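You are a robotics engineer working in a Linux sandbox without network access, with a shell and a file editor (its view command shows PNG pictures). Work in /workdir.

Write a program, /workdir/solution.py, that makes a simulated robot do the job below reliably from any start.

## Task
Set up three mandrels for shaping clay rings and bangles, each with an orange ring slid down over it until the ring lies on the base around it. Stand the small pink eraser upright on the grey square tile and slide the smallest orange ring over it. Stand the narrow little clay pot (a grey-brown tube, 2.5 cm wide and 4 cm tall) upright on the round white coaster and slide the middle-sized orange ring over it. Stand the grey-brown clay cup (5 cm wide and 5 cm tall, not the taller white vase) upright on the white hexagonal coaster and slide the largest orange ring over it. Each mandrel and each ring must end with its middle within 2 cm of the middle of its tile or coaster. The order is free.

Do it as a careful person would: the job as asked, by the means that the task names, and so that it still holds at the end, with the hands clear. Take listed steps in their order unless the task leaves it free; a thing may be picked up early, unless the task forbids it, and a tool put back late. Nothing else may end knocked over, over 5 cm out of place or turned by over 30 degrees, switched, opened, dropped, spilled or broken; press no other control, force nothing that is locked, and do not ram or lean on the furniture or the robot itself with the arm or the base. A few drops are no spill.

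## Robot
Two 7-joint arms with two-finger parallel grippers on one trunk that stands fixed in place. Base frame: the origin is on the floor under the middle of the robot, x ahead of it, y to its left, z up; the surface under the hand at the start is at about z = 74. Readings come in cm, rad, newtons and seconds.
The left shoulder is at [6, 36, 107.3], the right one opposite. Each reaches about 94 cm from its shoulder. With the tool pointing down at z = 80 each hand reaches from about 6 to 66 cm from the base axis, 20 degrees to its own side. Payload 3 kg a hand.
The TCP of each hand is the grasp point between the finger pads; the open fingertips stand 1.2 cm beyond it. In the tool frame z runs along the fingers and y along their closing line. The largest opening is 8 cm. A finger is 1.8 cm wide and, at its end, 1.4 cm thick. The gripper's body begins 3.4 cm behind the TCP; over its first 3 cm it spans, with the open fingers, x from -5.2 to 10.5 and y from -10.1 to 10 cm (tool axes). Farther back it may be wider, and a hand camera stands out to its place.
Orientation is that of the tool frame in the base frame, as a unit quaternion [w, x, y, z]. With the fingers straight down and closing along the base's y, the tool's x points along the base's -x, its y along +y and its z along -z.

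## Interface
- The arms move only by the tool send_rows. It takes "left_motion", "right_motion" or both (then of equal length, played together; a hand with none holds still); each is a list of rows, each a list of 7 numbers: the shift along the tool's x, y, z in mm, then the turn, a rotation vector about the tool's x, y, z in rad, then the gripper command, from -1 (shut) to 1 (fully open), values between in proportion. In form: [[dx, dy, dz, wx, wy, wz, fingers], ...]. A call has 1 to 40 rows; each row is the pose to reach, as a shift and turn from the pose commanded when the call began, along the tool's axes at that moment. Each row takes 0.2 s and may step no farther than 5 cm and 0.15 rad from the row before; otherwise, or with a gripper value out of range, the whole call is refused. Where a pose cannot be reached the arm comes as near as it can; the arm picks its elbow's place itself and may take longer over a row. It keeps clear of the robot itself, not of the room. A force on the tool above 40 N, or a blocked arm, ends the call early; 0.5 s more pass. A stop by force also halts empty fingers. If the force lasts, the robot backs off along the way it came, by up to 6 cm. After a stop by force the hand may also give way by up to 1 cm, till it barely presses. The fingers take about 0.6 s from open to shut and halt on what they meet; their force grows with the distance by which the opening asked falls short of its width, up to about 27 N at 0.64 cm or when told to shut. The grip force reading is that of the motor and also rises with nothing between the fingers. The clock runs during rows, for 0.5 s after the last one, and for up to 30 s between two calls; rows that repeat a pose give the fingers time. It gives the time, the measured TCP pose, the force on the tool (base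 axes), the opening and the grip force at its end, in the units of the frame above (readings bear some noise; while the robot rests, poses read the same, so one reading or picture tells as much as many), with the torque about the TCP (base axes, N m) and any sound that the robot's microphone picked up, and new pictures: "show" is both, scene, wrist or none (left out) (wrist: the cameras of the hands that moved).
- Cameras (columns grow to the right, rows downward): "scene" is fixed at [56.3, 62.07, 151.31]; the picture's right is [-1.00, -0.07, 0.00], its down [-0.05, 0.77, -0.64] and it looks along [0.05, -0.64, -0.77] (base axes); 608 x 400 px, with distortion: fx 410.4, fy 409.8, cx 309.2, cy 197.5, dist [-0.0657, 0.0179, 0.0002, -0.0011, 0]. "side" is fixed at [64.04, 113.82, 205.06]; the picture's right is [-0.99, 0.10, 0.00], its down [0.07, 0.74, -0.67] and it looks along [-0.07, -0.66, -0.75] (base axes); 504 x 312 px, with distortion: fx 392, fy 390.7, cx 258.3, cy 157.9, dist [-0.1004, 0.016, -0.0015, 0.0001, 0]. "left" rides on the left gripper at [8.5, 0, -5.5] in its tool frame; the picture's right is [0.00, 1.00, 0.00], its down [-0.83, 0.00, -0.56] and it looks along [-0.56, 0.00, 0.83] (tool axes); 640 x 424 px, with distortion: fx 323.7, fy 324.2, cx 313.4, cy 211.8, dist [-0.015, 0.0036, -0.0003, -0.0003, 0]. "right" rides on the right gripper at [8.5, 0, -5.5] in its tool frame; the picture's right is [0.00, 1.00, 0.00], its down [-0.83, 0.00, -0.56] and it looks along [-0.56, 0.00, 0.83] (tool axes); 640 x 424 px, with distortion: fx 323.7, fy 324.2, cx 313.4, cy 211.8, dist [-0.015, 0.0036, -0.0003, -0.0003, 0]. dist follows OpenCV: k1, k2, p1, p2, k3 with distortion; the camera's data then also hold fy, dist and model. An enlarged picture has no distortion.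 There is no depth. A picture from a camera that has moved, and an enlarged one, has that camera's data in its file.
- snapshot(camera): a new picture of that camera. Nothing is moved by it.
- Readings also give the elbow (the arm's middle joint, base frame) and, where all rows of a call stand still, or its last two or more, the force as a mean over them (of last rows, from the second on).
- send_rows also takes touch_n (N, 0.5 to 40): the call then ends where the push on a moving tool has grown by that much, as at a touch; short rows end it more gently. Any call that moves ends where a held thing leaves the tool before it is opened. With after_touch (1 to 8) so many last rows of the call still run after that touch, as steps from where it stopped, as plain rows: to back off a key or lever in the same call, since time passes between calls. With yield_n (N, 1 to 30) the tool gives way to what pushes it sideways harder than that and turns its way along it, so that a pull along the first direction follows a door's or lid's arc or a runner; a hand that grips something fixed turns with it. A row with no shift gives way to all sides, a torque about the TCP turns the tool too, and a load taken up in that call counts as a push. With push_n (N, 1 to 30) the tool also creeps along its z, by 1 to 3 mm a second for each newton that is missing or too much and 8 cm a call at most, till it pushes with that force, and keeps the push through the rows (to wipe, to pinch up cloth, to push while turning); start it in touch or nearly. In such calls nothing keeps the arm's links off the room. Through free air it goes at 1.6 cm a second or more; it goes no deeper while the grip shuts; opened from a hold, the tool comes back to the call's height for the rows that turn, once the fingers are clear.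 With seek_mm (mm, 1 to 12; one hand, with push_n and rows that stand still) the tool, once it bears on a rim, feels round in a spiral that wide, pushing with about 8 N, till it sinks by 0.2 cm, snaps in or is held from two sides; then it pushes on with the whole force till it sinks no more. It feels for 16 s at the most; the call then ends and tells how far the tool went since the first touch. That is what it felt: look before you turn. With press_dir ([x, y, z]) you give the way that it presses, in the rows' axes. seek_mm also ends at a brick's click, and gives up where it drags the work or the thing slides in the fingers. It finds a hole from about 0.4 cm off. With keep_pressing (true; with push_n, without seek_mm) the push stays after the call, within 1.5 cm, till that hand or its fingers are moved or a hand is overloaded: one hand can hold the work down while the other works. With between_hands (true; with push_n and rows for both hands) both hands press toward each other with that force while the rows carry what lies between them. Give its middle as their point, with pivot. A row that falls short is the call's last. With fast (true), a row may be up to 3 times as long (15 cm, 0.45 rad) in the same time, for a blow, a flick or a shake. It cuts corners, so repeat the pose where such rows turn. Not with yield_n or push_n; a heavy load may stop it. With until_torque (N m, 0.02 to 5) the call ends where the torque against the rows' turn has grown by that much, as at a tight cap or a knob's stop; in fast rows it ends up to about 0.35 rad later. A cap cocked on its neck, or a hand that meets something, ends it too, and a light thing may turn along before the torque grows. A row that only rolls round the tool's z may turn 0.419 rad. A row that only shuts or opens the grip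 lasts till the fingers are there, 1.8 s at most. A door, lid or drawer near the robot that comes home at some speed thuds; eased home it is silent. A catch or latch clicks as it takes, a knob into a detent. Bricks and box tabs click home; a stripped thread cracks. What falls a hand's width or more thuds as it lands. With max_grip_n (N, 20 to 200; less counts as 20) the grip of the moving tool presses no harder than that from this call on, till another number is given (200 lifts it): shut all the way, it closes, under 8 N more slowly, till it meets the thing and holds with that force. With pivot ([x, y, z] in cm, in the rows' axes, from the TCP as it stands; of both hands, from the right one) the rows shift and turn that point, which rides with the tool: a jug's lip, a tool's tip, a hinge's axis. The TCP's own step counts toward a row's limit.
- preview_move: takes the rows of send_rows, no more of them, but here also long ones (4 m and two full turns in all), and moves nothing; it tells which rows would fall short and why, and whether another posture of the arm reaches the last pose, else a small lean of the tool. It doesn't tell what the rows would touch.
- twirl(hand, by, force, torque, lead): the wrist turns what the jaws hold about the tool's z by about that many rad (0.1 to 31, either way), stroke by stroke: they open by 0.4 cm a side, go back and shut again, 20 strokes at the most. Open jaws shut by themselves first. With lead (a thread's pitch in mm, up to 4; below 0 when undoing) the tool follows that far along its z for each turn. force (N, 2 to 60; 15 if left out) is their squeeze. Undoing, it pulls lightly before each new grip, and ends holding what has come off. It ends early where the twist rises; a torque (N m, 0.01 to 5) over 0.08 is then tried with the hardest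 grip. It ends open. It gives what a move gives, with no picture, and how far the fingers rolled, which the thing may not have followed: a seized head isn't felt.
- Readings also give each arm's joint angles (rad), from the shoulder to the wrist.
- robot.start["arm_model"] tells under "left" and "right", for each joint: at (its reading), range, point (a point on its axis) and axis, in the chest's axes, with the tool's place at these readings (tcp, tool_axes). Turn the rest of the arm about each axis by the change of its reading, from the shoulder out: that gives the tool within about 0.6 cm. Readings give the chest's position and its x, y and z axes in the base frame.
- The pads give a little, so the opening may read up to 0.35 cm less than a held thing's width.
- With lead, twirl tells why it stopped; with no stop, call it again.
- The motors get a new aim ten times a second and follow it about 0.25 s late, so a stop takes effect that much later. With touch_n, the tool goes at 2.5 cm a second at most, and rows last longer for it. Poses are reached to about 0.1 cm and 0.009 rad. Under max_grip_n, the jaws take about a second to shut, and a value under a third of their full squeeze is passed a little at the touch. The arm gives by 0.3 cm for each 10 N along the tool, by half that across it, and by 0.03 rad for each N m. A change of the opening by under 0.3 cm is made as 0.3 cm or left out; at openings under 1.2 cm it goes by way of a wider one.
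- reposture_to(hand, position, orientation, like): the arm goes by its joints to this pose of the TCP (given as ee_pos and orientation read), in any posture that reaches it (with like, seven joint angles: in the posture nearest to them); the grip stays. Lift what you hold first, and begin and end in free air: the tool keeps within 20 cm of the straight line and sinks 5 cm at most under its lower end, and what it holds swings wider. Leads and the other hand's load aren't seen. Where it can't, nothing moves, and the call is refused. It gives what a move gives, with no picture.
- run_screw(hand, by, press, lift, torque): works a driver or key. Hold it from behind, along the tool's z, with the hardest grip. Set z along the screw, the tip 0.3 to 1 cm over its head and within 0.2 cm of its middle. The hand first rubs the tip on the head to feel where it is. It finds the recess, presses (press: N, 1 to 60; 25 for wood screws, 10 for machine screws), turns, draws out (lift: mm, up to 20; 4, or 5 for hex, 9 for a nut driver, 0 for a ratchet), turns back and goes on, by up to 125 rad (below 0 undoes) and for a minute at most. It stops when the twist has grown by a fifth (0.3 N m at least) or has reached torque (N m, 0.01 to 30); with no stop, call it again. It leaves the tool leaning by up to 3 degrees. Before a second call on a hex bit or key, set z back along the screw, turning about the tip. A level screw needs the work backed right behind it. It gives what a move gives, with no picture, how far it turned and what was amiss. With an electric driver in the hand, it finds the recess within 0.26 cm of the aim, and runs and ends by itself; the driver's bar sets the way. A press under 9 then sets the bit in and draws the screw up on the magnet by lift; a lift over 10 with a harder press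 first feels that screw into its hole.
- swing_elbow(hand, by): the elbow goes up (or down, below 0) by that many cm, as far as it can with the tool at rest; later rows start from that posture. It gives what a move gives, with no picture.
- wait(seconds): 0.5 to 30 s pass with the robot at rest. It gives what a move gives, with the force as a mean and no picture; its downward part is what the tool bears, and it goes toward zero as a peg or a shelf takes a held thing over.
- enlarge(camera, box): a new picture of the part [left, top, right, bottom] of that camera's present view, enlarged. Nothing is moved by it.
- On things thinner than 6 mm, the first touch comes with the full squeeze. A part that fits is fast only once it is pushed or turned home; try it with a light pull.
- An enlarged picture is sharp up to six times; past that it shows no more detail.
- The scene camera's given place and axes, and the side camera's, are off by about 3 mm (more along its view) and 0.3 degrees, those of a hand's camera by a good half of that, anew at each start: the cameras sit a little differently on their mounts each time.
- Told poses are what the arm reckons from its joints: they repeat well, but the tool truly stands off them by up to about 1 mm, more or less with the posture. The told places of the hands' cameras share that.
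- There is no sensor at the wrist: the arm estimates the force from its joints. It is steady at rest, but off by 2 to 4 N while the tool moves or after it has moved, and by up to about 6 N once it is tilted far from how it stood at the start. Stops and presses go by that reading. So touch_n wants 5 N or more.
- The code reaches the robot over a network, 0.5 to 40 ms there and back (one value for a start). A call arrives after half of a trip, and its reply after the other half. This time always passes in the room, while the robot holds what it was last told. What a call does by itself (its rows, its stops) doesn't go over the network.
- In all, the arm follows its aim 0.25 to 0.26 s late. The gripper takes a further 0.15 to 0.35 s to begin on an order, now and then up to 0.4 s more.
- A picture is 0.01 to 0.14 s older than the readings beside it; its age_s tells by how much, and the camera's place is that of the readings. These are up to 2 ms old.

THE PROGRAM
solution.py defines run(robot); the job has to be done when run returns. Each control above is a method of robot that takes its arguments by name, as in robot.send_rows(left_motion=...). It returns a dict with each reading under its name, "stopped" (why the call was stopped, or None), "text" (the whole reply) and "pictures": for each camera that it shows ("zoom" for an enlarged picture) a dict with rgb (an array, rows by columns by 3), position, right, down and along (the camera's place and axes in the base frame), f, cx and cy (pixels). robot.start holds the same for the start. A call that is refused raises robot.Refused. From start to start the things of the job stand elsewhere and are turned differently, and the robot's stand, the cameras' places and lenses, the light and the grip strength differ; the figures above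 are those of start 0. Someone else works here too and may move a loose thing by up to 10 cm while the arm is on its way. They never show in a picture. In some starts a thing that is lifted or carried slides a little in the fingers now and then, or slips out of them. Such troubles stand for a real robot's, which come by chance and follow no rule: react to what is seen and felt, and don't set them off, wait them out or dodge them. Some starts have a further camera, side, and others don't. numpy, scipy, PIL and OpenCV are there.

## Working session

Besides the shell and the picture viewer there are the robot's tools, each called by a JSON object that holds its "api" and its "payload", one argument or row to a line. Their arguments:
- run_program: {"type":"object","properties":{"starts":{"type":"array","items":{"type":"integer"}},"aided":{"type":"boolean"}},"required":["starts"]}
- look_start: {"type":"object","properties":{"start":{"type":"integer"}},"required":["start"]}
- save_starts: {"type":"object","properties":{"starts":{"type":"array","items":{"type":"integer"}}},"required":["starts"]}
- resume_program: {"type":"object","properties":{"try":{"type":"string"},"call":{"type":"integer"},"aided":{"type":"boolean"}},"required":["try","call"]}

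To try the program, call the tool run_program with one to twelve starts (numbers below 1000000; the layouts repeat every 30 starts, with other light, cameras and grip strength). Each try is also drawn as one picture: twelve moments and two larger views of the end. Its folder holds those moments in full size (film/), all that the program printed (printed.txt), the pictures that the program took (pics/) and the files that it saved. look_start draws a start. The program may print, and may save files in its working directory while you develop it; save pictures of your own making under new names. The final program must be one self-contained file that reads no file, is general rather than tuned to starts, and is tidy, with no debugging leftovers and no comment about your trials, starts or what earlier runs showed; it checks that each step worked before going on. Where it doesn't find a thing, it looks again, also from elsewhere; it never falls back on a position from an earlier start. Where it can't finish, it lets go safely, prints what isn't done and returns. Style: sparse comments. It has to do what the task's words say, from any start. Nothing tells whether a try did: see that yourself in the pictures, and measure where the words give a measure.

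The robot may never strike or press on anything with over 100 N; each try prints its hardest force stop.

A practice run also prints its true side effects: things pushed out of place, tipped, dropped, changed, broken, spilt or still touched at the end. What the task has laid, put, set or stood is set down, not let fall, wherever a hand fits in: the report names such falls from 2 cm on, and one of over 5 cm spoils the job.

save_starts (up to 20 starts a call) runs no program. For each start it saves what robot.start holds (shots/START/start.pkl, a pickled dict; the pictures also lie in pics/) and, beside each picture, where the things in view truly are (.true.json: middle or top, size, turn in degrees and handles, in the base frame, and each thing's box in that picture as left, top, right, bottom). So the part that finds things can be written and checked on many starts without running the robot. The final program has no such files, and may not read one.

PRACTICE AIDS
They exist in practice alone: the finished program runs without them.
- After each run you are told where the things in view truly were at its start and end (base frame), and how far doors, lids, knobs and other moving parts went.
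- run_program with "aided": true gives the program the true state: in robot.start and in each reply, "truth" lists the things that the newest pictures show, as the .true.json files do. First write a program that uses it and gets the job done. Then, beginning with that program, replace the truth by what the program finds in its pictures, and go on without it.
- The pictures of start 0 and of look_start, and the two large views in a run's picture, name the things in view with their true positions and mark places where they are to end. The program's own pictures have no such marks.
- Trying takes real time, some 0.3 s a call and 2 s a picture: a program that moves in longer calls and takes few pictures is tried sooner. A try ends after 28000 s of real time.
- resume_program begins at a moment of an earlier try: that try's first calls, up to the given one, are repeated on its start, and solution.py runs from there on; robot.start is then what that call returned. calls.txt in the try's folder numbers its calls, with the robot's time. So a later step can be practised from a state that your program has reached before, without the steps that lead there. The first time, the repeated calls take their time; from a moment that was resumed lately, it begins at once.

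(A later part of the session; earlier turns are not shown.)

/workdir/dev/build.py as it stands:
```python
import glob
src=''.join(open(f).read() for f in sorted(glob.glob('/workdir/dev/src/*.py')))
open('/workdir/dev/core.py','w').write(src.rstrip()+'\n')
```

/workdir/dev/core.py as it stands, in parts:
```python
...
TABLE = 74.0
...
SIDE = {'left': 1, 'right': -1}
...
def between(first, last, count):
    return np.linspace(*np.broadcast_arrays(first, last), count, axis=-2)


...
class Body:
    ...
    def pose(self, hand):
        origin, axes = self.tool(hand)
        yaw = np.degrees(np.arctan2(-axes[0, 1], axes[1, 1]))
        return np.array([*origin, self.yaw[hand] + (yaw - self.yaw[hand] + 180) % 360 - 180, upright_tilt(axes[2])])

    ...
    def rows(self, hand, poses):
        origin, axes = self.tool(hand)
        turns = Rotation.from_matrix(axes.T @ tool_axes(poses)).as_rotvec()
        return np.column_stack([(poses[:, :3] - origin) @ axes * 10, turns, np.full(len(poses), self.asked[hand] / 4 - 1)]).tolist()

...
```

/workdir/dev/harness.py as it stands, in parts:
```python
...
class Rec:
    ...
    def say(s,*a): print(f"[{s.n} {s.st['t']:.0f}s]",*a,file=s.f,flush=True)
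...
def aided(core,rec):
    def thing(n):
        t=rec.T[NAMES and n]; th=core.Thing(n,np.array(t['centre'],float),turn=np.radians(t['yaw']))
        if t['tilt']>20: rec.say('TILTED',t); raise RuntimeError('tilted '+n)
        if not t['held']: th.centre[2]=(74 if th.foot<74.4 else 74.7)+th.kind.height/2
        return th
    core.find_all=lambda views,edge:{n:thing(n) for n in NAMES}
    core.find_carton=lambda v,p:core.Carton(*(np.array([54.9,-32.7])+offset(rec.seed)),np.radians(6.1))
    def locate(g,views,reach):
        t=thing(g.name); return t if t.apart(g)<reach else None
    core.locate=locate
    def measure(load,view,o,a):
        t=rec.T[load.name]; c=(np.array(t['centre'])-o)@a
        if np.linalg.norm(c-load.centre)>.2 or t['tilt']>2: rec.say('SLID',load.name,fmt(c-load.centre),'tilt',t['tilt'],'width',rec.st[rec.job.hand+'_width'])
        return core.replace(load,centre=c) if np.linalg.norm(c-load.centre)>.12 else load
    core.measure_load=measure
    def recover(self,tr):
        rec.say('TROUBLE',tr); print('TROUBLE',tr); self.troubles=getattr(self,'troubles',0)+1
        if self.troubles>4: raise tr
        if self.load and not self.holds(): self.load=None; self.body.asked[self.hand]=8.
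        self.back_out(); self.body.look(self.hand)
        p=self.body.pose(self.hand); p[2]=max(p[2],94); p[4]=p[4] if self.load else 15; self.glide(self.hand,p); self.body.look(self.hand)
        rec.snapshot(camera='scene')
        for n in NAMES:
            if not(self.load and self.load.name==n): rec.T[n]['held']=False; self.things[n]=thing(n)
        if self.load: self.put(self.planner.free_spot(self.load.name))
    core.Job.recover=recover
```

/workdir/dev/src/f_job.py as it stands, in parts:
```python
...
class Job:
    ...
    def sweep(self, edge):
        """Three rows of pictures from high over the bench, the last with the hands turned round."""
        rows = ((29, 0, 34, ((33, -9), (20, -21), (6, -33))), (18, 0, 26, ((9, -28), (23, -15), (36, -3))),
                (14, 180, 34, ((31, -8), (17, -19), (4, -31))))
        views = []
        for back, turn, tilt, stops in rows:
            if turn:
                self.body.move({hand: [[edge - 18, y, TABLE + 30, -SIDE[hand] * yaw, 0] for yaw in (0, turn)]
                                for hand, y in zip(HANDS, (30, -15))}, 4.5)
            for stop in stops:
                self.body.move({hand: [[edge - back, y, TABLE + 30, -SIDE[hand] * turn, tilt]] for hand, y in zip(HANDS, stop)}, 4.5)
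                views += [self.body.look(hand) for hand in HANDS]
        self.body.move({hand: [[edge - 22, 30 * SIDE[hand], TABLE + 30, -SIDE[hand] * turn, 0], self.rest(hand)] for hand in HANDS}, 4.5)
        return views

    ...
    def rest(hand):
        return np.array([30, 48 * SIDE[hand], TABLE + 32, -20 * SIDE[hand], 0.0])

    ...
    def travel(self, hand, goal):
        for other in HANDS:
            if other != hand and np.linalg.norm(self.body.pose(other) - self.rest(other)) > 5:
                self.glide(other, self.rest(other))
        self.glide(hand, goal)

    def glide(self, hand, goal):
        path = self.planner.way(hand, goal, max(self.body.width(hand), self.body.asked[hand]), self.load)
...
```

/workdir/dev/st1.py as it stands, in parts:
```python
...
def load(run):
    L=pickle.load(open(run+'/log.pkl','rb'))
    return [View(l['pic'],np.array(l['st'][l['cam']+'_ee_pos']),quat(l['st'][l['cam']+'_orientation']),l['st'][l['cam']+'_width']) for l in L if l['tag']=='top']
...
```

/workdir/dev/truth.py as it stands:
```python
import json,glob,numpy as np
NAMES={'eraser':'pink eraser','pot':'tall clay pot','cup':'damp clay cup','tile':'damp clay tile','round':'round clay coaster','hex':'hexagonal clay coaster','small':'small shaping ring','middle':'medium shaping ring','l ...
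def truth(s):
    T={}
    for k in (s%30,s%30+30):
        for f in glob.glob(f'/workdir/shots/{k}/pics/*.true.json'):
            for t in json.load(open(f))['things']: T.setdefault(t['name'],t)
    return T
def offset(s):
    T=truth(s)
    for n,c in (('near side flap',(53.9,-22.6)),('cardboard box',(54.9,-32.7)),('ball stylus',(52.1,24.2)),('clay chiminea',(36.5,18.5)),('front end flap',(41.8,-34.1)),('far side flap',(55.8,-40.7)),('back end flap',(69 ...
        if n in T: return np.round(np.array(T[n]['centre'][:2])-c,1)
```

```bash
cd /workdir && for s in 1 12; do echo == $s; cut -c1-260 runs/009_start$s/log.txt | head -90; done; grep -h -E "SLID|MOVED" runs/009_start*/log.txt | cut -c1-200
```

```text
== 1
[0 0s] > sweep 70.10
[31 30s] > pick eraser left [44.52, -17.8, 75.88, -100.0, -17.0] aside 3 cost 4.4
[33 51s]    locate eraser@[44.5, -17.9, 75.2] -> eraser@[44.5, -17.9, 75.2]
[35 56s]    locate eraser@[44.5, -17.9, 75.2] -> eraser@[44.5, -17.9, 75.2]
[37 57s]    measure_load eraser@[0.13, -0.0, 0.68] ax[-0.3, -0.0, -0.96] -> eraser@[0.08, -0.1, 0.59] ax[-0.3, -0.0, -0.96]
[38 59s] > put goal(tile,None,[0.0, 0.0])
[38 59s]    best_set_down left -> left [57.49, -8.86, 76.49, -40.0, -17.24] aside 0 cost 0.5
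[40 62s]    measure_load eraser@[0.08, -0.1, 0.59] ax[-0.3, -0.0, -0.96] -> eraser@[0.08, -0.1, 0.59] ax[-0.3, -0.0, -0.96]
[40 62s]    locate tile@[57.5, -9.0, 74.35] -> tile@[57.5, -9.0, 74.35]
[42 65s]    measure_load eraser@[0.08, -0.1, 0.59] ax[-0.3, -0.0, -0.96] -> eraser@[0.18, 0.02, 0.59] ax[-0.3, -0.0, -0.96]
[42 65s]    locate tile@[57.5, -9.0, 74.35] -> tile@[57.5, -9.0, 74.35]
[44 67s] send_rows put {'touch_n': 9} stopped in row 3 (left hand): the force on the tool changed by as much as was asked; the commanded pose now lies on the row's line, as far along as the tool got
[45 67s]    measure_load eraser@[0.18, 0.02, 0.59] ax[-0.3, -0.0, -0.96] -> eraser@[0.18, 0.02, 0.59] ax[-0.3, -0.0, -0.96]
[48 70s]    locate eraser@[57.43, -8.99, 75.9] -> eraser@[57.4, -9.1, 75.9]
[48 70s] > pick small left [66.0, 10.0, 75.85, -20.0, 0.0] aside 0 cost 0.4
[50 73s]    locate small@[66.0, 10.0, 75.0] -> small@[66.0, 10.0, 75.0]
[52 77s]    locate small@[66.0, 10.0, 75.0] -> small@[66.0, 10.0, 75.0]
[54 79s]    measure_load small@[-0.01, 0.04, 0.77] ax[0.0, 0.0, -1.0] -> small@[-0.01, 0.04, 0.77] ax[0.0, 0.0, -1.0]
[55 80s] > put goal(tile,eraser,[0.0, 0.0])
[55 80s]    best_set_down left -> left [57.37, -9.12, 76.47, -50.0, 0.0] aside 0 cost 0.1
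[57 84s]    measure_load small@[-0.01, 0.04, 0.77] ax[0.0, 0.0, -1.0] -> small@[-0.01, 0.04, 0.77] ax[0.0, 0.0, -1.0]
[57 84s]    locate eraser@[57.4, -9.1, 75.9] -> eraser@[57.4, -9.1, 75.9]
[59 86s]    measure_load small@[-0.01, 0.04, 0.77] ax[0.0, 0.0, -1.0] -> small@[-0.02, -0.08, 0.8] ax[0.0, 0.0, -1.0]
[59 86s]    locate eraser@[57.4, -9.1, 75.9] -> eraser@[57.4, -9.1, 75.9]
[62 89s]    measure_load small@[-0.02, -0.08, 0.8] ax[0.0, 0.0, -1.0] -> small@[-0.02, -0.08, 0.8] ax[0.0, 0.0, -1.0]
[65 92s]    locate small@[57.44, -9.13, 75.7] -> small@[57.5, -9.1, 75.7]
[65 92s] > pick pot right [37.2, 9.0, 77.25, 130.0, 0.0] aside 0 cost 0.7
[68 104s]    locate pot@[37.2, 9.0, 76.0] -> pot@[37.2, 9.0, 76.0]
[70 108s]    locate pot@[37.2, 9.0, 76.0] -> pot@[37.2, 9.0, 76.0]
[72 109s]    measure_load pot@[-0.01, -0.08, 1.3] ax[0.0, 0.0, -1.0] -> pot@[-0.01, -0.08, 1.3] ax[0.0, 0.0, -1.0]
[73 111s] > put goal(round,None,[0.0, 0.0])
[73 111s]    best_set_down right -> right [52.94, 0.56, 78.0, 40.0, 0.0] aside 0 cost 0.0
[75 115s]    measure_load pot@[-0.01, -0.08, 1.3] ax[0.0, 0.0, -1.0] -> pot@[0.04, -0.03, 1.18] ax[0.0, 0.0, -1.0]
[75 115s]    locate round@[53.0, 0.5, 74.35] -> round@[53.0, 0.5, 74.35]
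[77 118s]    measure_load pot@[0.04, -0.03, 1.18] ax[0.0, 0.0, -1.0] -> pot@[0.04, -0.03, 1.18] ax[0.0, 0.0, -1.0]
[77 118s]    locate round@[53.0, 0.5, 74.35] -> round@[53.0, 0.5, 74.35]
[79 120s] send_rows put {'touch_n': 9} stopped in row 3 (right hand): the force on the tool changed by as much as was asked; the commanded pose now lies on the row's line, as far along as the tool got
[80 120s]    measure_load pot@[0.04, -0.03, 1.18] ax[0.0, 0.0, -1.0] -> pot@[0.04, -0.03, 1.18] ax[0.0, 0.0, -1.0]
[83 123s]    locate pot@[52.97, 0.53, 76.7] -> pot@[53.0, 0.5, 76.7]
[83 123s] > pick middle left [66.0, 18.0, 75.85, -20.0, 0.0] aside 0 cost 0.2
[87 134s]    locate middle@[66.0, 18.0, 75.0] -> middle@[66.0, 18.0, 75.0]
[89 138s]    locate middle@[66.0, 18.0, 75.0] -> middle@[66.0, 18.0, 75.0]
[91 140s]    measure_load middle@[-0.04, -0.02, 0.84] ax[-0.0, -0.0, -1.0] -> middle@[-0.04, -0.02, 0.84] ax[-0.0, -0.0, -1.0]
[92 141s] > put goal(round,pot,[0.0, 0.0])
[92 141s]    best_set_down left -> left [52.98, 0.54, 76.54, -40.0, -0.02] aside 0 cost 0.0
[94 145s]    measure_load middle@[-0.04, -0.02, 0.84] ax[-0.0, -0.0, -1.0] -> middle@[-0.04, -0.02, 0.84] ax[-0.0, -0.0, -1.0]
[94 145s]    locate pot@[53.0, 0.5, 76.7] -> pot@[53.0, 0.5, 76.7]
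[96 147s]    measure_load middle@[-0.04, -0.02, 0.84] ax[-0.0, -0.0, -1.0] -> middle@[-0.04, -0.02, 0.84] ax[-0.0, -0.0, -1.0]
[96 147s]    locate pot@[53.0, 0.5, 76.7] -> pot@[53.0, 0.5, 76.7]
[98 151s] send_rows put {'touch_n': 9} stopped in row 6 (left hand): the force on the tool changed by as much as was asked; the commanded pose now lies on the row's line, as far along as the tool got
[99 151s]    measure_load middle@[-0.04, -0.02, 0.84] ax[-0.0, -0.0, -1.0] -> middle@[-0.04, -0.02, 0.84] ax[-0.0, -0.0, -1.0]
[102 154s]    locate middle@[53.05, 0.52, 75.7] -> middle@[53.0, 0.5, 75.7]
[102 154s] > pick cup left [31.0, -11.0, 78.15, -50.0, 0.0] aside 0 cost 0.3
[104 158s]    locate cup@[31.0, -11.0, 76.55] -> cup@[31.0, -11.0, 76.55]
[106 162s]    locate cup@[31.0, -11.0, 76.55] -> cup@[31.0, -11.0, 76.55]
[108 163s]    measure_load cup@[-0.03, 0.02, 1.64] ax[0.0, -0.0, -1.0] -> cup@[-0.03, 0.02, 1.64] ax[0.0, -0.0, -1.0]
[109 165s] > put goal(hex,None,[0.0, 0.0])
[109 165s]    best_set_down left -> left [62.96, -0.0, 78.9, -40.0, 0.01] aside 0 cost 0.0
[111 170s]    measure_load cup@[-0.03, 0.02, 1.64] ax[0.0, -0.0, -1.0] -> cup@[-0.03, 0.02, 1.64] ax[0.0, -0.0, -1.0]
[111 170s]    locate hex@[63.0, 0.0, 74.35] -> hex@[63.0, 0.0, 74.35]
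[113 173s]    measure_load cup@[-0.03, 0.02, 1.64] ax[0.0, -0.0, -1.0] -> cup@[-0.03, 0.02, 1.64] ax[0.0, -0.0, -1.0]
[113 173s]    locate hex@[63.0, 0.0, 74.35] -> hex@[63.0, 0.0, 74.35]
[115 175s] send_rows put {'touch_n': 9} stopped in row 3 (left hand): the force on the tool changed by as much as was asked; the commanded pose now lies on the row's line, as far along as the tool got
[116 175s]    measure_load cup@[-0.03, 0.02, 1.64] ax[0.0, -0.0, -1.0] -> cup@[-0.03, 0.02, 1.64] ax[0.0, -0.0, -1.0]
[119 178s]    locate cup@[63.0, -0.09, 77.25] -> cup@[63.0, -0.1, 77.25]
[119 178s] > pick large left [64.0, 27.0, 76.1, -40.0, 0.0] aside 0 cost 0.0
[121 182s]    locate large@[64.0, 27.0, 75.0] -> large@[64.0, 27.0, 75.0]
[123 185s]    locate large@[64.0, 27.0, 75.0] -> large@[64.0, 27.0, 75.0]
[125 187s]    measure_load large@[-0.03, 0.01, 1.06] ax[-0.0, 0.0, -1.0] -> large@[-0.03, 0.01, 1.06] ax[-0.0, 0.0, -1.0]
[126 188s] > put goal(hex,cup,[0.0, 0.0])
[126 188s]    best_set_down left -> left [62.97, -0.09, 76.76, -40.0, -0.11] aside 0 cost 0.1
[128 193s]    measure_load large@[-0.03, 0.01, 1.06] ax[-0.0, 0.0, -1.0] -> large@[-0.03, 0.01, 1.06] ax[-0.0, 0.0, -1.0]
[128 193s]    locate cup@[63.0, -0.1, 77.25] -> cup@[63.0, -0.1, 77.25]
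[130 195s]    measure_load large@[-0.03, 0.01, 1.06] ax[-0.0, 0.0, -1.0] -> large@[-0.03, 0.01, 1.06] ax[-0.0, 0.0, -1.0]
[130 195s]    locate cup@[63.0, -0.1, 77.25] -> cup@[63.0, -0.1, 77.25]
[133 199s]    measure_load large@[-0.03, 0.01, 1.06] ax[-0.0, 0.0, -1.0] -> large@[-0.03, 0.01, 1.06] ax[-0.0, 0.0, -1.0]
[136 203s]    locate large@[63.06, -0.12, 75.7] -> large@[63.1, -0.2, 75.7]
[138 210s] END
== 12
[0 0s] > sweep 65.30
[31 30s] > pick pot right [32.2, 9.0, 77.25, 50.0, 0.0] aside 0 cost 0.6
[33 58s]    locate pot@[32.2, 9.0, 76.0] -> pot@[32.2, 9.0, 76.0]
[35 62s]    locate pot@[32.2, 9.0, 76.0] -> pot@[32.2, 9.0, 76.0]
[37 64s]    measure_load pot@[0.04, 0.02, 1.27] ax[-0.0, -0.0, -1.0] -> pot@[-0.02, -0.05, 1.17] ax[-0.0, -0.0, -1.0]
[38 65s] > put goal(round,None,[0.0, 0.0])
[38 65s]    best_set_down right -> right [47.95, 0.53, 77.88, 40.0, -0.01] aside 0 cost 0.0
[40 69s]    measure_load pot@[-0.02, -0.05, 1.17] ax[-0.0, -0.0, -1.0] -> pot@[-0.02, -0.05, 1.17] ax[-0.0, -0.0, -1.0]
[40 69s]    locate round@[48.0, 0.5, 74.35] -> round@[48.0, 0.5, 74.35]
[42 71s]    measure_load pot@[-0.02, -0.05, 1.17] ax[-0.0, -0.0, -1.0] -> pot@[-0.02, -0.05, 1.17] ax[-0.0, -0.0, -1.0]
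[42 71s]    locate round@[48.0, 0.5, 74.35] -> round@[48.0, 0.5, 74.35]
[44 74s] send_rows put {'touch_n': 9} stopped in row 3 (right hand): the force on the tool changed by as much as was asked; the commanded pose now lies on the row's line, as far along as the tool got
[45 74s]    measure_load pot@[-0.02, -0.05, 1.17] ax[-0.0, -0.0, -1.0] -> pot@[-0.02, -0.05, 1.17] ax[-0.0, -0.0, -1.0]
[48 76s]    locate pot@[48.07, 0.49, 76.7] -> pot@[48.0, 0.5, 76.7]
[48 76s] > pick middle right [60.95, 18.0, 75.85, 0.0, -9.0] aside 0 cost 12.9
[50 85s]    locate middle@[61.0, 18.0, 75.0] -> middle@[61.0, 18.0, 75.0]
[52 89s]    locate middle@[61.0, 18.0, 75.0] -> middle@[61.0, 18.0, 75.0]
[54 91s]    measure_load middle@[0.21, -0.06, 0.9] ax[-0.16, -0.0, -0.99] -> middle@[0.21, -0.06, 0.9] ax[-0.16, -0.0, -0.99]
[55 92s] > put goal(round,pot,[0.0, 0.0])
[55 92s]    best_set_down right -> right [48.02, 0.59, 76.62, 40.0, -8.95] aside 0 cost 0.1
[57 96s]    measure_load middle@[0.21, -0.06, 0.9] ax[-0.16, -0.0, -0.99] -> middle@[0.21, -0.06, 0.9] ax[-0.16, -0.0, -0.99]
[57 96s]    locate pot@[48.0, 0.5, 76.7] -> pot@[48.0, 0.5, 76.7]
[59 98s]    measure_load middle@[0.21, -0.06, 0.9] ax[-0.16, -0.0, -0.99] -> middle@[0.21, -0.06, 0.9] ax[-0.16, -0.0, -0.99]
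[59 98s]    locate pot@[48.0, 0.5, 76.7] -> pot@[48.0, 0.5, 76.7]
[61 102s] send_rows put {'touch_n': 9} stopped in row 6 (right hand): the force on the tool changed by as much as was asked; the commanded pose now lies on the row's line, as far along as the tool got
[62 102s]    measure_load middle@[0.21, -0.06, 0.9] ax[-0.16, -0.0, -0.99] -> middle@[0.21, -0.06, 0.9] ax[-0.16, -0.0, -0.99]
[65 106s]    locate middle@[47.96, 0.48, 75.7] -> middle@[47.9, 0.5, 75.7]
[65 106s] > pick cup left [26.11, -10.91, 78.12, -140.0, -24.0] aside 0 cost 1.5
[69 128s]    locate cup@[26.0, -11.0, 76.55] -> cup@[26.0, -11.0, 76.55]
[71 132s]    locate cup@[26.0, -11.0, 76.55] -> cup@[26.0, -11.0, 76.55]
[73 134s]    measure_load cup@[0.53, -0.05, 1.44] ax[-0.41, -0.01, -0.91] -> cup@[0.53, -0.05, 1.44] ax[-0.41, -0.01, -0.91]
[74 135s] > put goal(hex,None,[0.0, 0.4])
[74 135s]    best_set_down left -> left [45.33, -16.3, 78.79, -80.0, -23.94] aside 3 cost 4.0
[76 138s]    measure_load cup@[0.53, -0.05, 1.44] ax[-0.41, -0.01, -0.91] -> cup@[0.53, -0.05, 1.44] ax[-0.41, -0.01, -0.91]
[76 138s]    locate hex@[45.3, -16.8, 74.35] -> hex@[45.3, -16.8, 74.35]
[78 142s]    measure_load cup@[0.53, -0.05, 1.44] ax[-0.41, -0.01, -0.91] -> cup@[0.53, -0.05, 1.44] ax[-0.41, -0.01, -0.91]
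[78 142s]    locate hex@[45.3, -16.8, 74.35] -> hex@[45.3, -16.8, 74.35]
[81 144s]    measure_load cup@[0.53, -0.05, 1.44] ax[-0.41, -0.01, -0.91] -> cup@[0.53, -0.05, 1.44] ax[-0.41, -0.01, -0.91]
[84 148s]    locate cup@[45.35, -16.47, 77.25] -> cup@[45.3, -16.4, 77.25]
[84 148s] > pick large left [60.41, 25.75, 76.05, 60.0, -30.0] aside 3 cost 6.2
[86 160s]    locate large@[60.5, 25.9, 75.0] -> large@[60.5, 25.9, 75.0]
[88 165s]    locate large@[60.5, 25.9, 75.0] -> large@[60.5, 25.9, 75.0]
[90 167s]    measure_load large@[0.43, -0.04, 0.96] ax[-0.5, -0.0, -0.86] -> large@[0.43, -0.04, 0.96] ax[-0.5, -0.0, -0.86]
[91 169s] > put goal(hex,cup,[0.0, 0.0])
[91 169s]    best_set_down left -> left [45.32, -16.28, 77.56, -80.0, -30.3] aside 3 cost 5.6
[94 175s]    measure_load large@[0.43, -0.04, 0.96] ax[-0.5, -0.0, -0.86] -> large@[0.43, -0.04, 0.96] ax[-0.5, -0.0, -0.86]
[94 175s]    locate cup@[45.3, -16.4, 77.25] -> cup@[45.3, -16.4, 77.25]
[96 178s]    measure_load large@[0.43, -0.04, 0.96] ax[-0.5, -0.0, -0.86] -> large@[0.43, -0.04, 0.96] ax[-0.5, -0.0, -0.86]
[96 178s]    locate cup@[45.3, -16.4, 77.25] -> cup@[45.3, -16.4, 77.25]
[99 182s]    measure_load large@[0.43, -0.04, 0.96] ax[-0.5, -0.0, -0.86] -> large@[0.43, -0.04, 0.96] ax[-0.5, -0.0, -0.86]
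[102 186s]    locate large@[45.28, -16.47, 75.7] -> large@[45.3, -16.5, 75.7]
[102 186s] > pick eraser left [30.97, -29.21, 75.85, 40.0, -30.0] aside 3 cost 16.2
[103 195s] send_rows pick {} left hand out of reach, approached as far as the arm can: row 11 (row 11: the arm would meet the other arm; short by 0.9 cm and 0.087 rad)
[103 195s] > recover an arm fell short
[103 195s] TROUBLE an arm fell short
[107 199s] > pick eraser left [30.99, -29.19, 75.87, 40.0, -24.0] aside 3 cost 19.0
[108 209s] send_rows pick {} left hand out of reach, approached as far as the arm can: row 6 (row 6: the arm would meet the other arm; short by 0.1 cm and 0.052 rad)
[108 209s] > recover an arm fell short
[108 209s] TROUBLE an arm fell short
[112 211s] > pick eraser left [30.95, -29.23, 75.84, -140.0, 34.0] aside 3 cost 16.4
[114 221s] send_rows pick {} left hand out of reach, approached as far as the arm can: row 2 (row 2: the arm would meet the other arm; short by 1.1 cm and 0.14 rad)
[114 221s] > recover an arm fell short
[114 221s] TROUBLE an arm fell short
[118 223s] > pick eraser left [30.95, -29.23, 75.84, -140.0, 34.0] aside 3 cost 16.6
[119 230s] send_rows pick {} left hand out of reach, approached as far as the arm can: row 3 (row 3: the arm would meet the other arm; short by 0.7 cm and 0.087 rad)
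[119 230s] > recover an arm fell short
[119 230s] TROUBLE an arm fell short
[123 231s] > pick eraser left [30.95, -29.23, 75.84, -140.0, 34.0] aside 3 cost 16.6
[124 238s] send_rows pick {} left hand out of reach, approached as far as the arm can: row 2 (row 2: the arm would meet the other arm; short by 0.9 cm and 0.105 rad)
[124 238s] > recover an arm fell short
[124 238s] TROUBLE an arm fell short
[124 238s] CRASH Traceback (most recent call last):
  File "/workdir/dev/harness.py", line 63, in go
    try: core.run(rec); rec.say('END')
         ~~~~~~~~^^^^^
  File "/workdir/dev/core.py", line 875, in run
    Job(robot).do()
    ~~~~~~~~~~~~~^^
  File "/workdir/dev/core.py", line 867, in do
    self.recover(trouble)
    ~~~~~~~~~~~~^^^^^^^^^
  File "/workdir/dev/harness.py", line 48, in g
    try: r=f(*a,**k)
           ~^^^^^^^^
  File "/workdir/dev/harness.py", line 84, in recover
    if self.troubles>4: raise tr
                        ^^^^^^^^
  File "/workdir/dev/core.py", line 864, in do
    self.pick(name, grasp)
    ~~~~~~~~~^^^^^^^^^^^^^
[42 65s] SLID eraser [0.01, 0.08, -0.07] tilt 5 width 1.42
[44 68s] SLID eraser [-0.01, 0.06, -0.03] tilt 4 width 1.42
[47 70s] SLID eraser [-0.01, 0.02, 0.0] tilt 4 width 1.42
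```

```bash
cd /workdir && cat dev/t_plan.py && python3 - <<'E'
import pickle,numpy as np
np.set_printoptions(precision=2,suppress=True,linewidth=200)
L=pickle.load(open('runs/009_start12/log.pkl','rb'))
print(np.array(L[0]['st']['arm_model']['right']['range']))
print(np.array(L[0]['st']['arm_model']['left']['range']))
for l in L[18:]:
    st=l['st']
    print(l['n'],l['tag'],l['cam'],np.array(st['left_joint angles']),np.array(st['right_joint angles']),np.array(st['right_ee_pos']),np.array(st['right_elbow']))
E
```

```text
from off import *
import copy
from harness import fmt
class FakeBody:
    def __init__(s,seed):
        st=pickle.load(open(f'shots/{seed%30}/start.pkl','rb'))
        s.arms={h:Arm(st['arm_model'][h],np.array(st['chest position']),np.array(st['chest axes'])) for h in HANDS}
        s.q={h:np.array(st[h+'_joint angles']) for h in HANDS}; s.p={h:np.r_[st[h+'_ee_pos'],0,0] for h in HANDS}
    def pose(s,h): return s.p[h]
    def joints(s,h): return s.q[h]
def carton(s): return Carton(*(np.array([54.9,-32.7])+offset(s)),np.radians(6.1))
def room_of(s,T):
    L=pickle.load(open(f'runs/006_start{s}/log.pkl','rb'))
    V=[mkview(l) for l in L if l['tag']=='top']; E=70+offset(s)[0]; S=stereo_of(V,s)
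    return Room(E,S,S.points(E-BENCH_DEPTH),carton(s),T.values())
R0=room_of(30,true_things(30))
def moved_room(s):
    d=offset(s)-offset(30); R=copy.copy(R0); R.edge=R0.edge+d[0]; R.corner=R0.corner+np.r_[d,0]; R.cells=R0.cells+np.r_[d,0]; return R
def gaps(P,route,load):
    S=np.concatenate([between(a,b,6) for a,b in zip(route.poses,route.poses[1:])])
    return [round(float((P.room.gap(to_base(S,x[:,:3]))-x[:,3]).min()),1) for x in(fingers(opening(load),load),HAND_SHAPE[route.hand])]
if __name__=='__main__':
  for s in map(int,sys.argv[1:]):
    T=true_things(s); J=Job.__new__(Job); J.things=T; P=J.planner=Planner(moved_room(s),FakeBody(s),T); t=time.time(); order=[]
    for i in range(12):
        st=J.choose()
        if st is None: break
        c,n,g,goal=st; load=T[n].relative(g.poses[0,:3],tool_axes(g.poses[0])); d=P.best_set_down(g.hand,load,goal); a2=gaps(P,d,load); P.clear_of(n); a=gaps(P,g,load)
        k=lambda x:round(np.linalg.norm(x.poses[2,:2]-x.poses[0,:2])); order.append(n+g.hand[0].upper())
        if g.cost+d.cost>9 or not goal.base: print(f'{s:2} {n:7}{g.hand:6}tilt {g.poses[0,4]:4.0f} pick {g.cost:5.1f} yaw {g.poses[0,3]:5.0f} k{k(g)} {a} | put {d.cost:5.1f} yaw {d.poses[0,3]:5.0f} k{k(d)} {a2} {fmt(goal)}')
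        p=goal.point(T); T[n]=standing(n,p,p[2])
    if len(order)!=6 or order[0][0]!='e' or time.time()-t>15: print(s,order,f'{time.time()-t:.0f}s')
[[-2.86  2.86]
 [-1.73  1.73]
 [-2.86  2.86]
 [ 0.1   3.04]
 [-2.86  2.86]
 [-0.58  3.12]
 [-3.65  2.08]]
[[-2.86  2.86]
 [-1.73  1.73]
 [-2.86  2.86]
 [ 0.1   3.04]
 [-2.86  2.86]
 [-0.58  3.12]
 [-3.65  2.08]]
28 sweep left [ 0.35 -0.09  0.29  2.4  -0.77  0.46 -1.87] [ 0.32 -0.41 -0.3   2.78 -0.67  0.2  -2.52] [ 51.28 -30.97 103.95] [  1.71 -39.99 139.39]
29 sweep right [ 0.35 -0.09  0.29  2.4  -0.77  0.46 -1.87] [ 0.32 -0.41 -0.3   2.78 -0.67  0.2  -2.52] [ 51.28 -30.97 103.95] [  1.71 -39.99 139.39]
33 pick right [-0.5  -0.95  0.04  2.88  0.03  1.21 -0.84] [ 0.15  0.49  0.84  2.29 -0.65  0.61  0.62] [32.3   9.   84.28] [ 24.61 -26.89 132.61]
35 pick right [-0.5  -0.95  0.04  2.88  0.03  1.21 -0.84] [ 0.3   0.65  0.66  2.23 -0.85  0.53  0.76] [32.24  9.04 77.26] [ 27.8  -24.01 128.5 ]
37 pick right [-0.5  -0.95  0.04  2.88  0.03  1.21 -0.84] [ 0.3   0.65  0.66  2.23 -0.85  0.53  0.76] [32.24  9.02 77.27] [ 27.8  -24.01 128.5 ]
40 put right [-0.5  -0.95  0.04  2.88  0.03  1.21 -0.84] [-0.02  0.58  0.71  2.16 -0.66  0.63  0.47] [48.    0.46 82.42] [ 28.61 -31.09 130.31]
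42 put right [-0.5  -0.95  0.04  2.88  0.03  1.21 -0.84] [ 0.04  0.65  0.63  2.13 -0.73  0.58  0.51] [47.86  0.6  78.86] [ 30.3  -30.11 128.3 ]
45 put right [-0.5  -0.95  0.04  2.88  0.03  1.21 -0.84] [ 0.06  0.68  0.61  2.12 -0.74  0.56  0.52] [48.01  0.52 77.83] [ 30.71 -29.81 127.72]
48 put right [-0.5  -0.95  0.04  2.88  0.03  1.21 -0.84] [-0.01  0.57  0.7   2.16 -0.65  0.62  0.45] [47.86  0.49 82.36] [ 28.5 -30.9 130.4]
50 pick right [-0.5  -0.95  0.04  2.88  0.03  1.21 -0.84] [ 0.5   1.01  0.44  1.25 -0.62  0.9   1.1 ] [60.96 17.97 82.78] [ 31.39 -18.29 117.82]
52 pick right [-0.5  -0.95  0.04  2.88  0.03  1.21 -0.84] [ 0.53  1.14  0.39  1.17 -0.63  0.83  1.1 ] [61.06 18.06 75.92] [ 31.91 -17.11 113.4 ]
54 pick right [-0.5  -0.95  0.04  2.88  0.03  1.21 -0.84] [ 0.53  1.14  0.39  1.17 -0.64  0.83  1.1 ] [61.07 18.06 75.92] [ 31.91 -17.11 113.4 ]
57 put right [-0.5  -0.95  0.04  2.88  0.03  1.21 -0.84] [-0.01  0.48  0.67  2.26 -0.71  0.42  0.52] [48.07  0.55 84.3 ] [ 26.51 -31.08 132.3 ]
59 put right [-0.5  -0.95  0.04  2.88  0.03  1.21 -0.84] [ 0.04  0.56  0.6   2.23 -0.82  0.4   0.6 ] [48.01  0.58 81.17] [ 28.31 -30.29 130.51]
62 put right [-0.5  -0.95  0.04  2.88  0.03  1.21 -0.84] [ 0.14  0.66  0.47  2.18 -0.92  0.32  0.68] [47.98  0.57 76.59] [ 30.4  -28.69 127.79]
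65 put right [-0.5  -0.95  0.04  2.88  0.03  1.21 -0.84] [-0.01  0.49  0.67  2.26 -0.72  0.42  0.53] [47.99  0.58 84.16] [ 26.58 -31.1  132.21]
69 pick left [ 0.53  0.32  0.57  2.39  0.58  0.46 -1.9 ] [-0.61 -0.96  0.14  2.88  0.12  1.22 -0.92] [ 29.98 -47.87 106.22] [-10.8  -23.   132.11]
71 pick left [ 0.56  0.53  0.53  2.35  0.54  0.29 -1.93] [-0.61 -0.96  0.14  2.88  0.12  1.22 -0.92] [ 29.99 -47.87 106.22] [-10.8  -23.   132.11]
73 pick left [ 0.57  0.53  0.53  2.35  0.53  0.3  -1.93] [-0.61 -0.96  0.14  2.88  0.12  1.22 -0.92] [ 29.99 -47.87 106.22] [-10.8  -23.   132.11]
76 put left [ 0.77  0.53  0.18  2.11  0.69  0.17 -1.16] [-0.61 -0.96  0.14  2.88  0.12  1.22 -0.92] [ 29.99 -47.86 106.22] [-10.9  -23.01 132.11]
78 put left [ 0.81  0.67  0.16  1.99  0.66  0.13 -1.13] [-0.61 -0.96  0.14  2.88  0.12  1.22 -0.92] [ 29.99 -47.87 106.22] [-10.9  -23.01 132.11]
81 put left [ 0.79  0.7   0.18  1.98  0.67  0.13 -1.13] [-0.61 -0.96  0.14  2.88  0.12  1.22 -0.92] [ 29.98 -47.86 106.23] [-10.9  -23.01 132.11]
84 put left [ 0.76  0.54  0.19  2.12  0.66  0.15 -1.13] [-0.61 -0.96  0.14  2.88  0.12  1.22 -0.92] [ 29.99 -47.87 106.21] [-10.9  -23.01 132.11]
86 pick left [ 1.61  1.11 -1.17  2.23  0.92  0.6   0.92] [-0.61 -0.96  0.14  2.88  0.12  1.22 -0.92] [ 29.98 -47.89 106.21] [-10.9  -23.01 132.11]
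88 pick left [ 1.45  1.21 -1.01  2.14  1.01  0.5   0.89] [-0.61 -0.96  0.14  2.88  0.12  1.22 -0.92] [ 29.98 -47.89 106.21] [-10.9  -23.01 132.11]
90 pick left [ 1.44  1.21 -1.    2.14  1.02  0.48  0.88] [-0.61 -0.96  0.14  2.88  0.12  1.22 -0.92] [ 29.98 -47.89 106.21] [-10.9  -23.01 132.11]
94 put left [ 0.29  0.58  0.6   2.22  0.13 -0.   -0.78] [-0.6  -0.96  0.14  2.88  0.12  1.22 -0.92] [ 29.99 -47.88 106.21] [-10.9  -23.01 132.11]
96 put left [ 0.43  0.68  0.49  2.1   0.11 -0.01 -0.76] [-0.6  -0.96  0.14  2.88  0.12  1.22 -0.92] [ 29.98 -47.89 106.21] [-10.9  -23.01 132.11]
99 put left [ 0.44  0.81  0.47  2.05  0.09 -0.08 -0.78] [-0.6  -0.96  0.14  2.88  0.12  1.22 -0.92] [ 29.98 -47.89 106.21] [-10.9  -23.01 132.11]
102 put left [ 0.3   0.58  0.59  2.21  0.1  -0.   -0.76] [-0.6  -0.96  0.13  2.88  0.12  1.22 -0.92] [ 29.98 -47.9  106.21] [-10.9  -23.01 132.11]
104 recover left [ 2.31  0.98 -1.03  2.05  0.7   0.45  0.79] [-0.6  -0.96  0.13  2.88  0.12  1.22 -0.92] [ 29.97 -47.9  106.21] [-10.9  -23.01 132.11]
106 recover left [ 1.57  0.5  -0.5   1.76  0.5   1.14  0.69] [-0.6  -0.96  0.13  2.88  0.12  1.22 -0.92] [ 29.98 -47.89 106.21] [-10.9  -23.01 132.11]
107 recover scene [ 1.57  0.5  -0.5   1.76  0.5   1.14  0.69] [-0.6  -0.96  0.13  2.88  0.12  1.22 -0.92] [ 29.98 -47.89 106.21] [-10.9  -23.01 132.11]
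109 recover left [ 0.64  0.85  0.84  1.51 -0.82  1.16  2.03] [-0.6  -0.96  0.13  2.88  0.11  1.22 -0.92] [ 29.96 -47.91 106.21] [-10.9  -23.01 132.11]
111 recover left [ 0.43  0.92  1.01  1.51 -0.54  1.09  1.82] [-0.6  -0.96  0.13  2.88  0.12  1.22 -0.92] [ 30.   -47.88 106.21] [-10.9  -23.01 132.11]
112 recover scene [ 0.43  0.92  1.01  1.51 -0.54  1.09  1.82] [-0.6  -0.96  0.13  2.88  0.12  1.22 -0.92] [ 30.   -47.88 106.21] [-10.9  -23.01 132.11]
115 recover left [ 0.56  1.06  1.1   1.27 -0.84  1.8   0.19] [-0.6  -0.96  0.13  2.88  0.11  1.22 -0.92] [ 29.97 -47.89 106.22] [-10.9  -23.01 132.11]
117 recover left [ 0.37  1.    1.22  1.53 -0.9   1.56  0.25] [-0.6  -0.96  0.13  2.88  0.12  1.22 -0.92] [ 29.99 -47.88 106.21] [-10.9  -23.01 132.11]
118 recover scene [ 0.37  1.    1.22  1.53 -0.9   1.56  0.25] [-0.6  -0.96  0.13  2.88  0.12  1.22 -0.92] [ 29.99 -47.88 106.21] [-10.9  -23.01 132.11]
120 recover left [ 0.53  1.05  1.16  1.36 -0.95  1.68  0.  ] [-0.6  -0.96  0.13  2.88  0.11  1.22 -0.92] [ 29.96 -47.9  106.22] [-10.9  -23.01 132.11]
122 recover left [ 0.45  1.02  1.19  1.45 -0.95  1.59  0.02] [-0.6  -0.96  0.13  2.88  0.11  1.22 -0.92] [ 29.98 -47.9  106.2 ] [-10.9  -23.01 132.11]
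123 recover scene [ 0.45  1.02  1.19  1.45 -0.95  1.59  0.02] [-0.6  -0.96  0.13  2.88  0.11  1.22 -0.92] [ 29.98 -47.9  106.2 ] [-10.9  -23.01 132.11]
```

View /workdir/runs/009_start12/film.png

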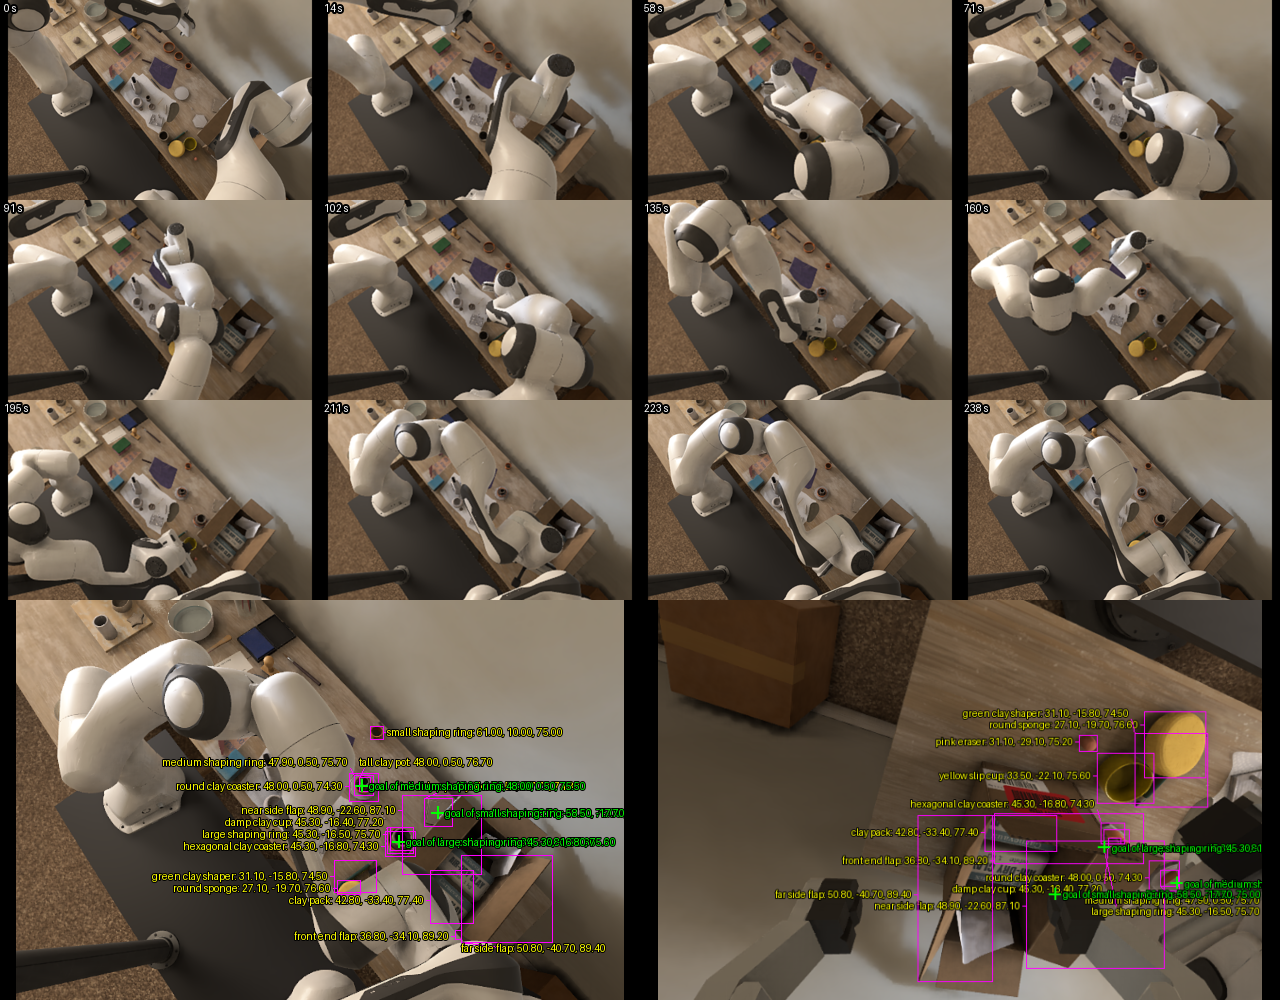

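```bash
cd /workdir && python3 - <<'E'
import re
f='dev/src/f_job.py'; s=open(f).read()
s=s.replace("return np.array([30, 48 * SIDE[hand], TABLE + 32, -20 * SIDE[hand], 0.0])","return np.array([36, 66 * SIDE[hand], TABLE + 36, 0.0, 0.0])")
s=s.replace("""[[edge - 22, 30 * SIDE[hand], TABLE + 30, -SIDE[hand] * turn, 0], self.rest(hand)]""","""[[48, 30 * SIDE[hand], TABLE + 32, -SIDE[hand] * turn / 2, 0], self.rest(hand)]""")
s=s.replace("""        self.glide(hand, goal)

    def glide""","""        self.glide(hand, goal)

    def glide""")
open(f,'w').write(s)
f='dev/harness.py'; s=open(f).read()
s=s.replace("    core.Job.recover=recover\n","""    core.Job.recover=recover
    mv=core.Job.glide
    def glide(self,hand,goal):
        if not getattr(rec,'pv',0):
            rec.pv=1; p=self.body.pose(hand)
            for g in (goal,np.array([10,0,90,0,0.]),np.array([120,0,80,0,0.])):
                r=rec.r.preview_move(**{hand+'_motion':self.body.rows(hand,core.between(p,g,6)[1:])}); rec.say('PREVIEW',{k:v for k,v in r.items() if not k.startswith(('left_','right_','chest','truth','arm_model'))})
        mv(self,hand,goal)
    core.Job.glide=glide
""")
open(f,'w').write(s)
E
python3 dev/build.py
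```

```text
(no output)
```

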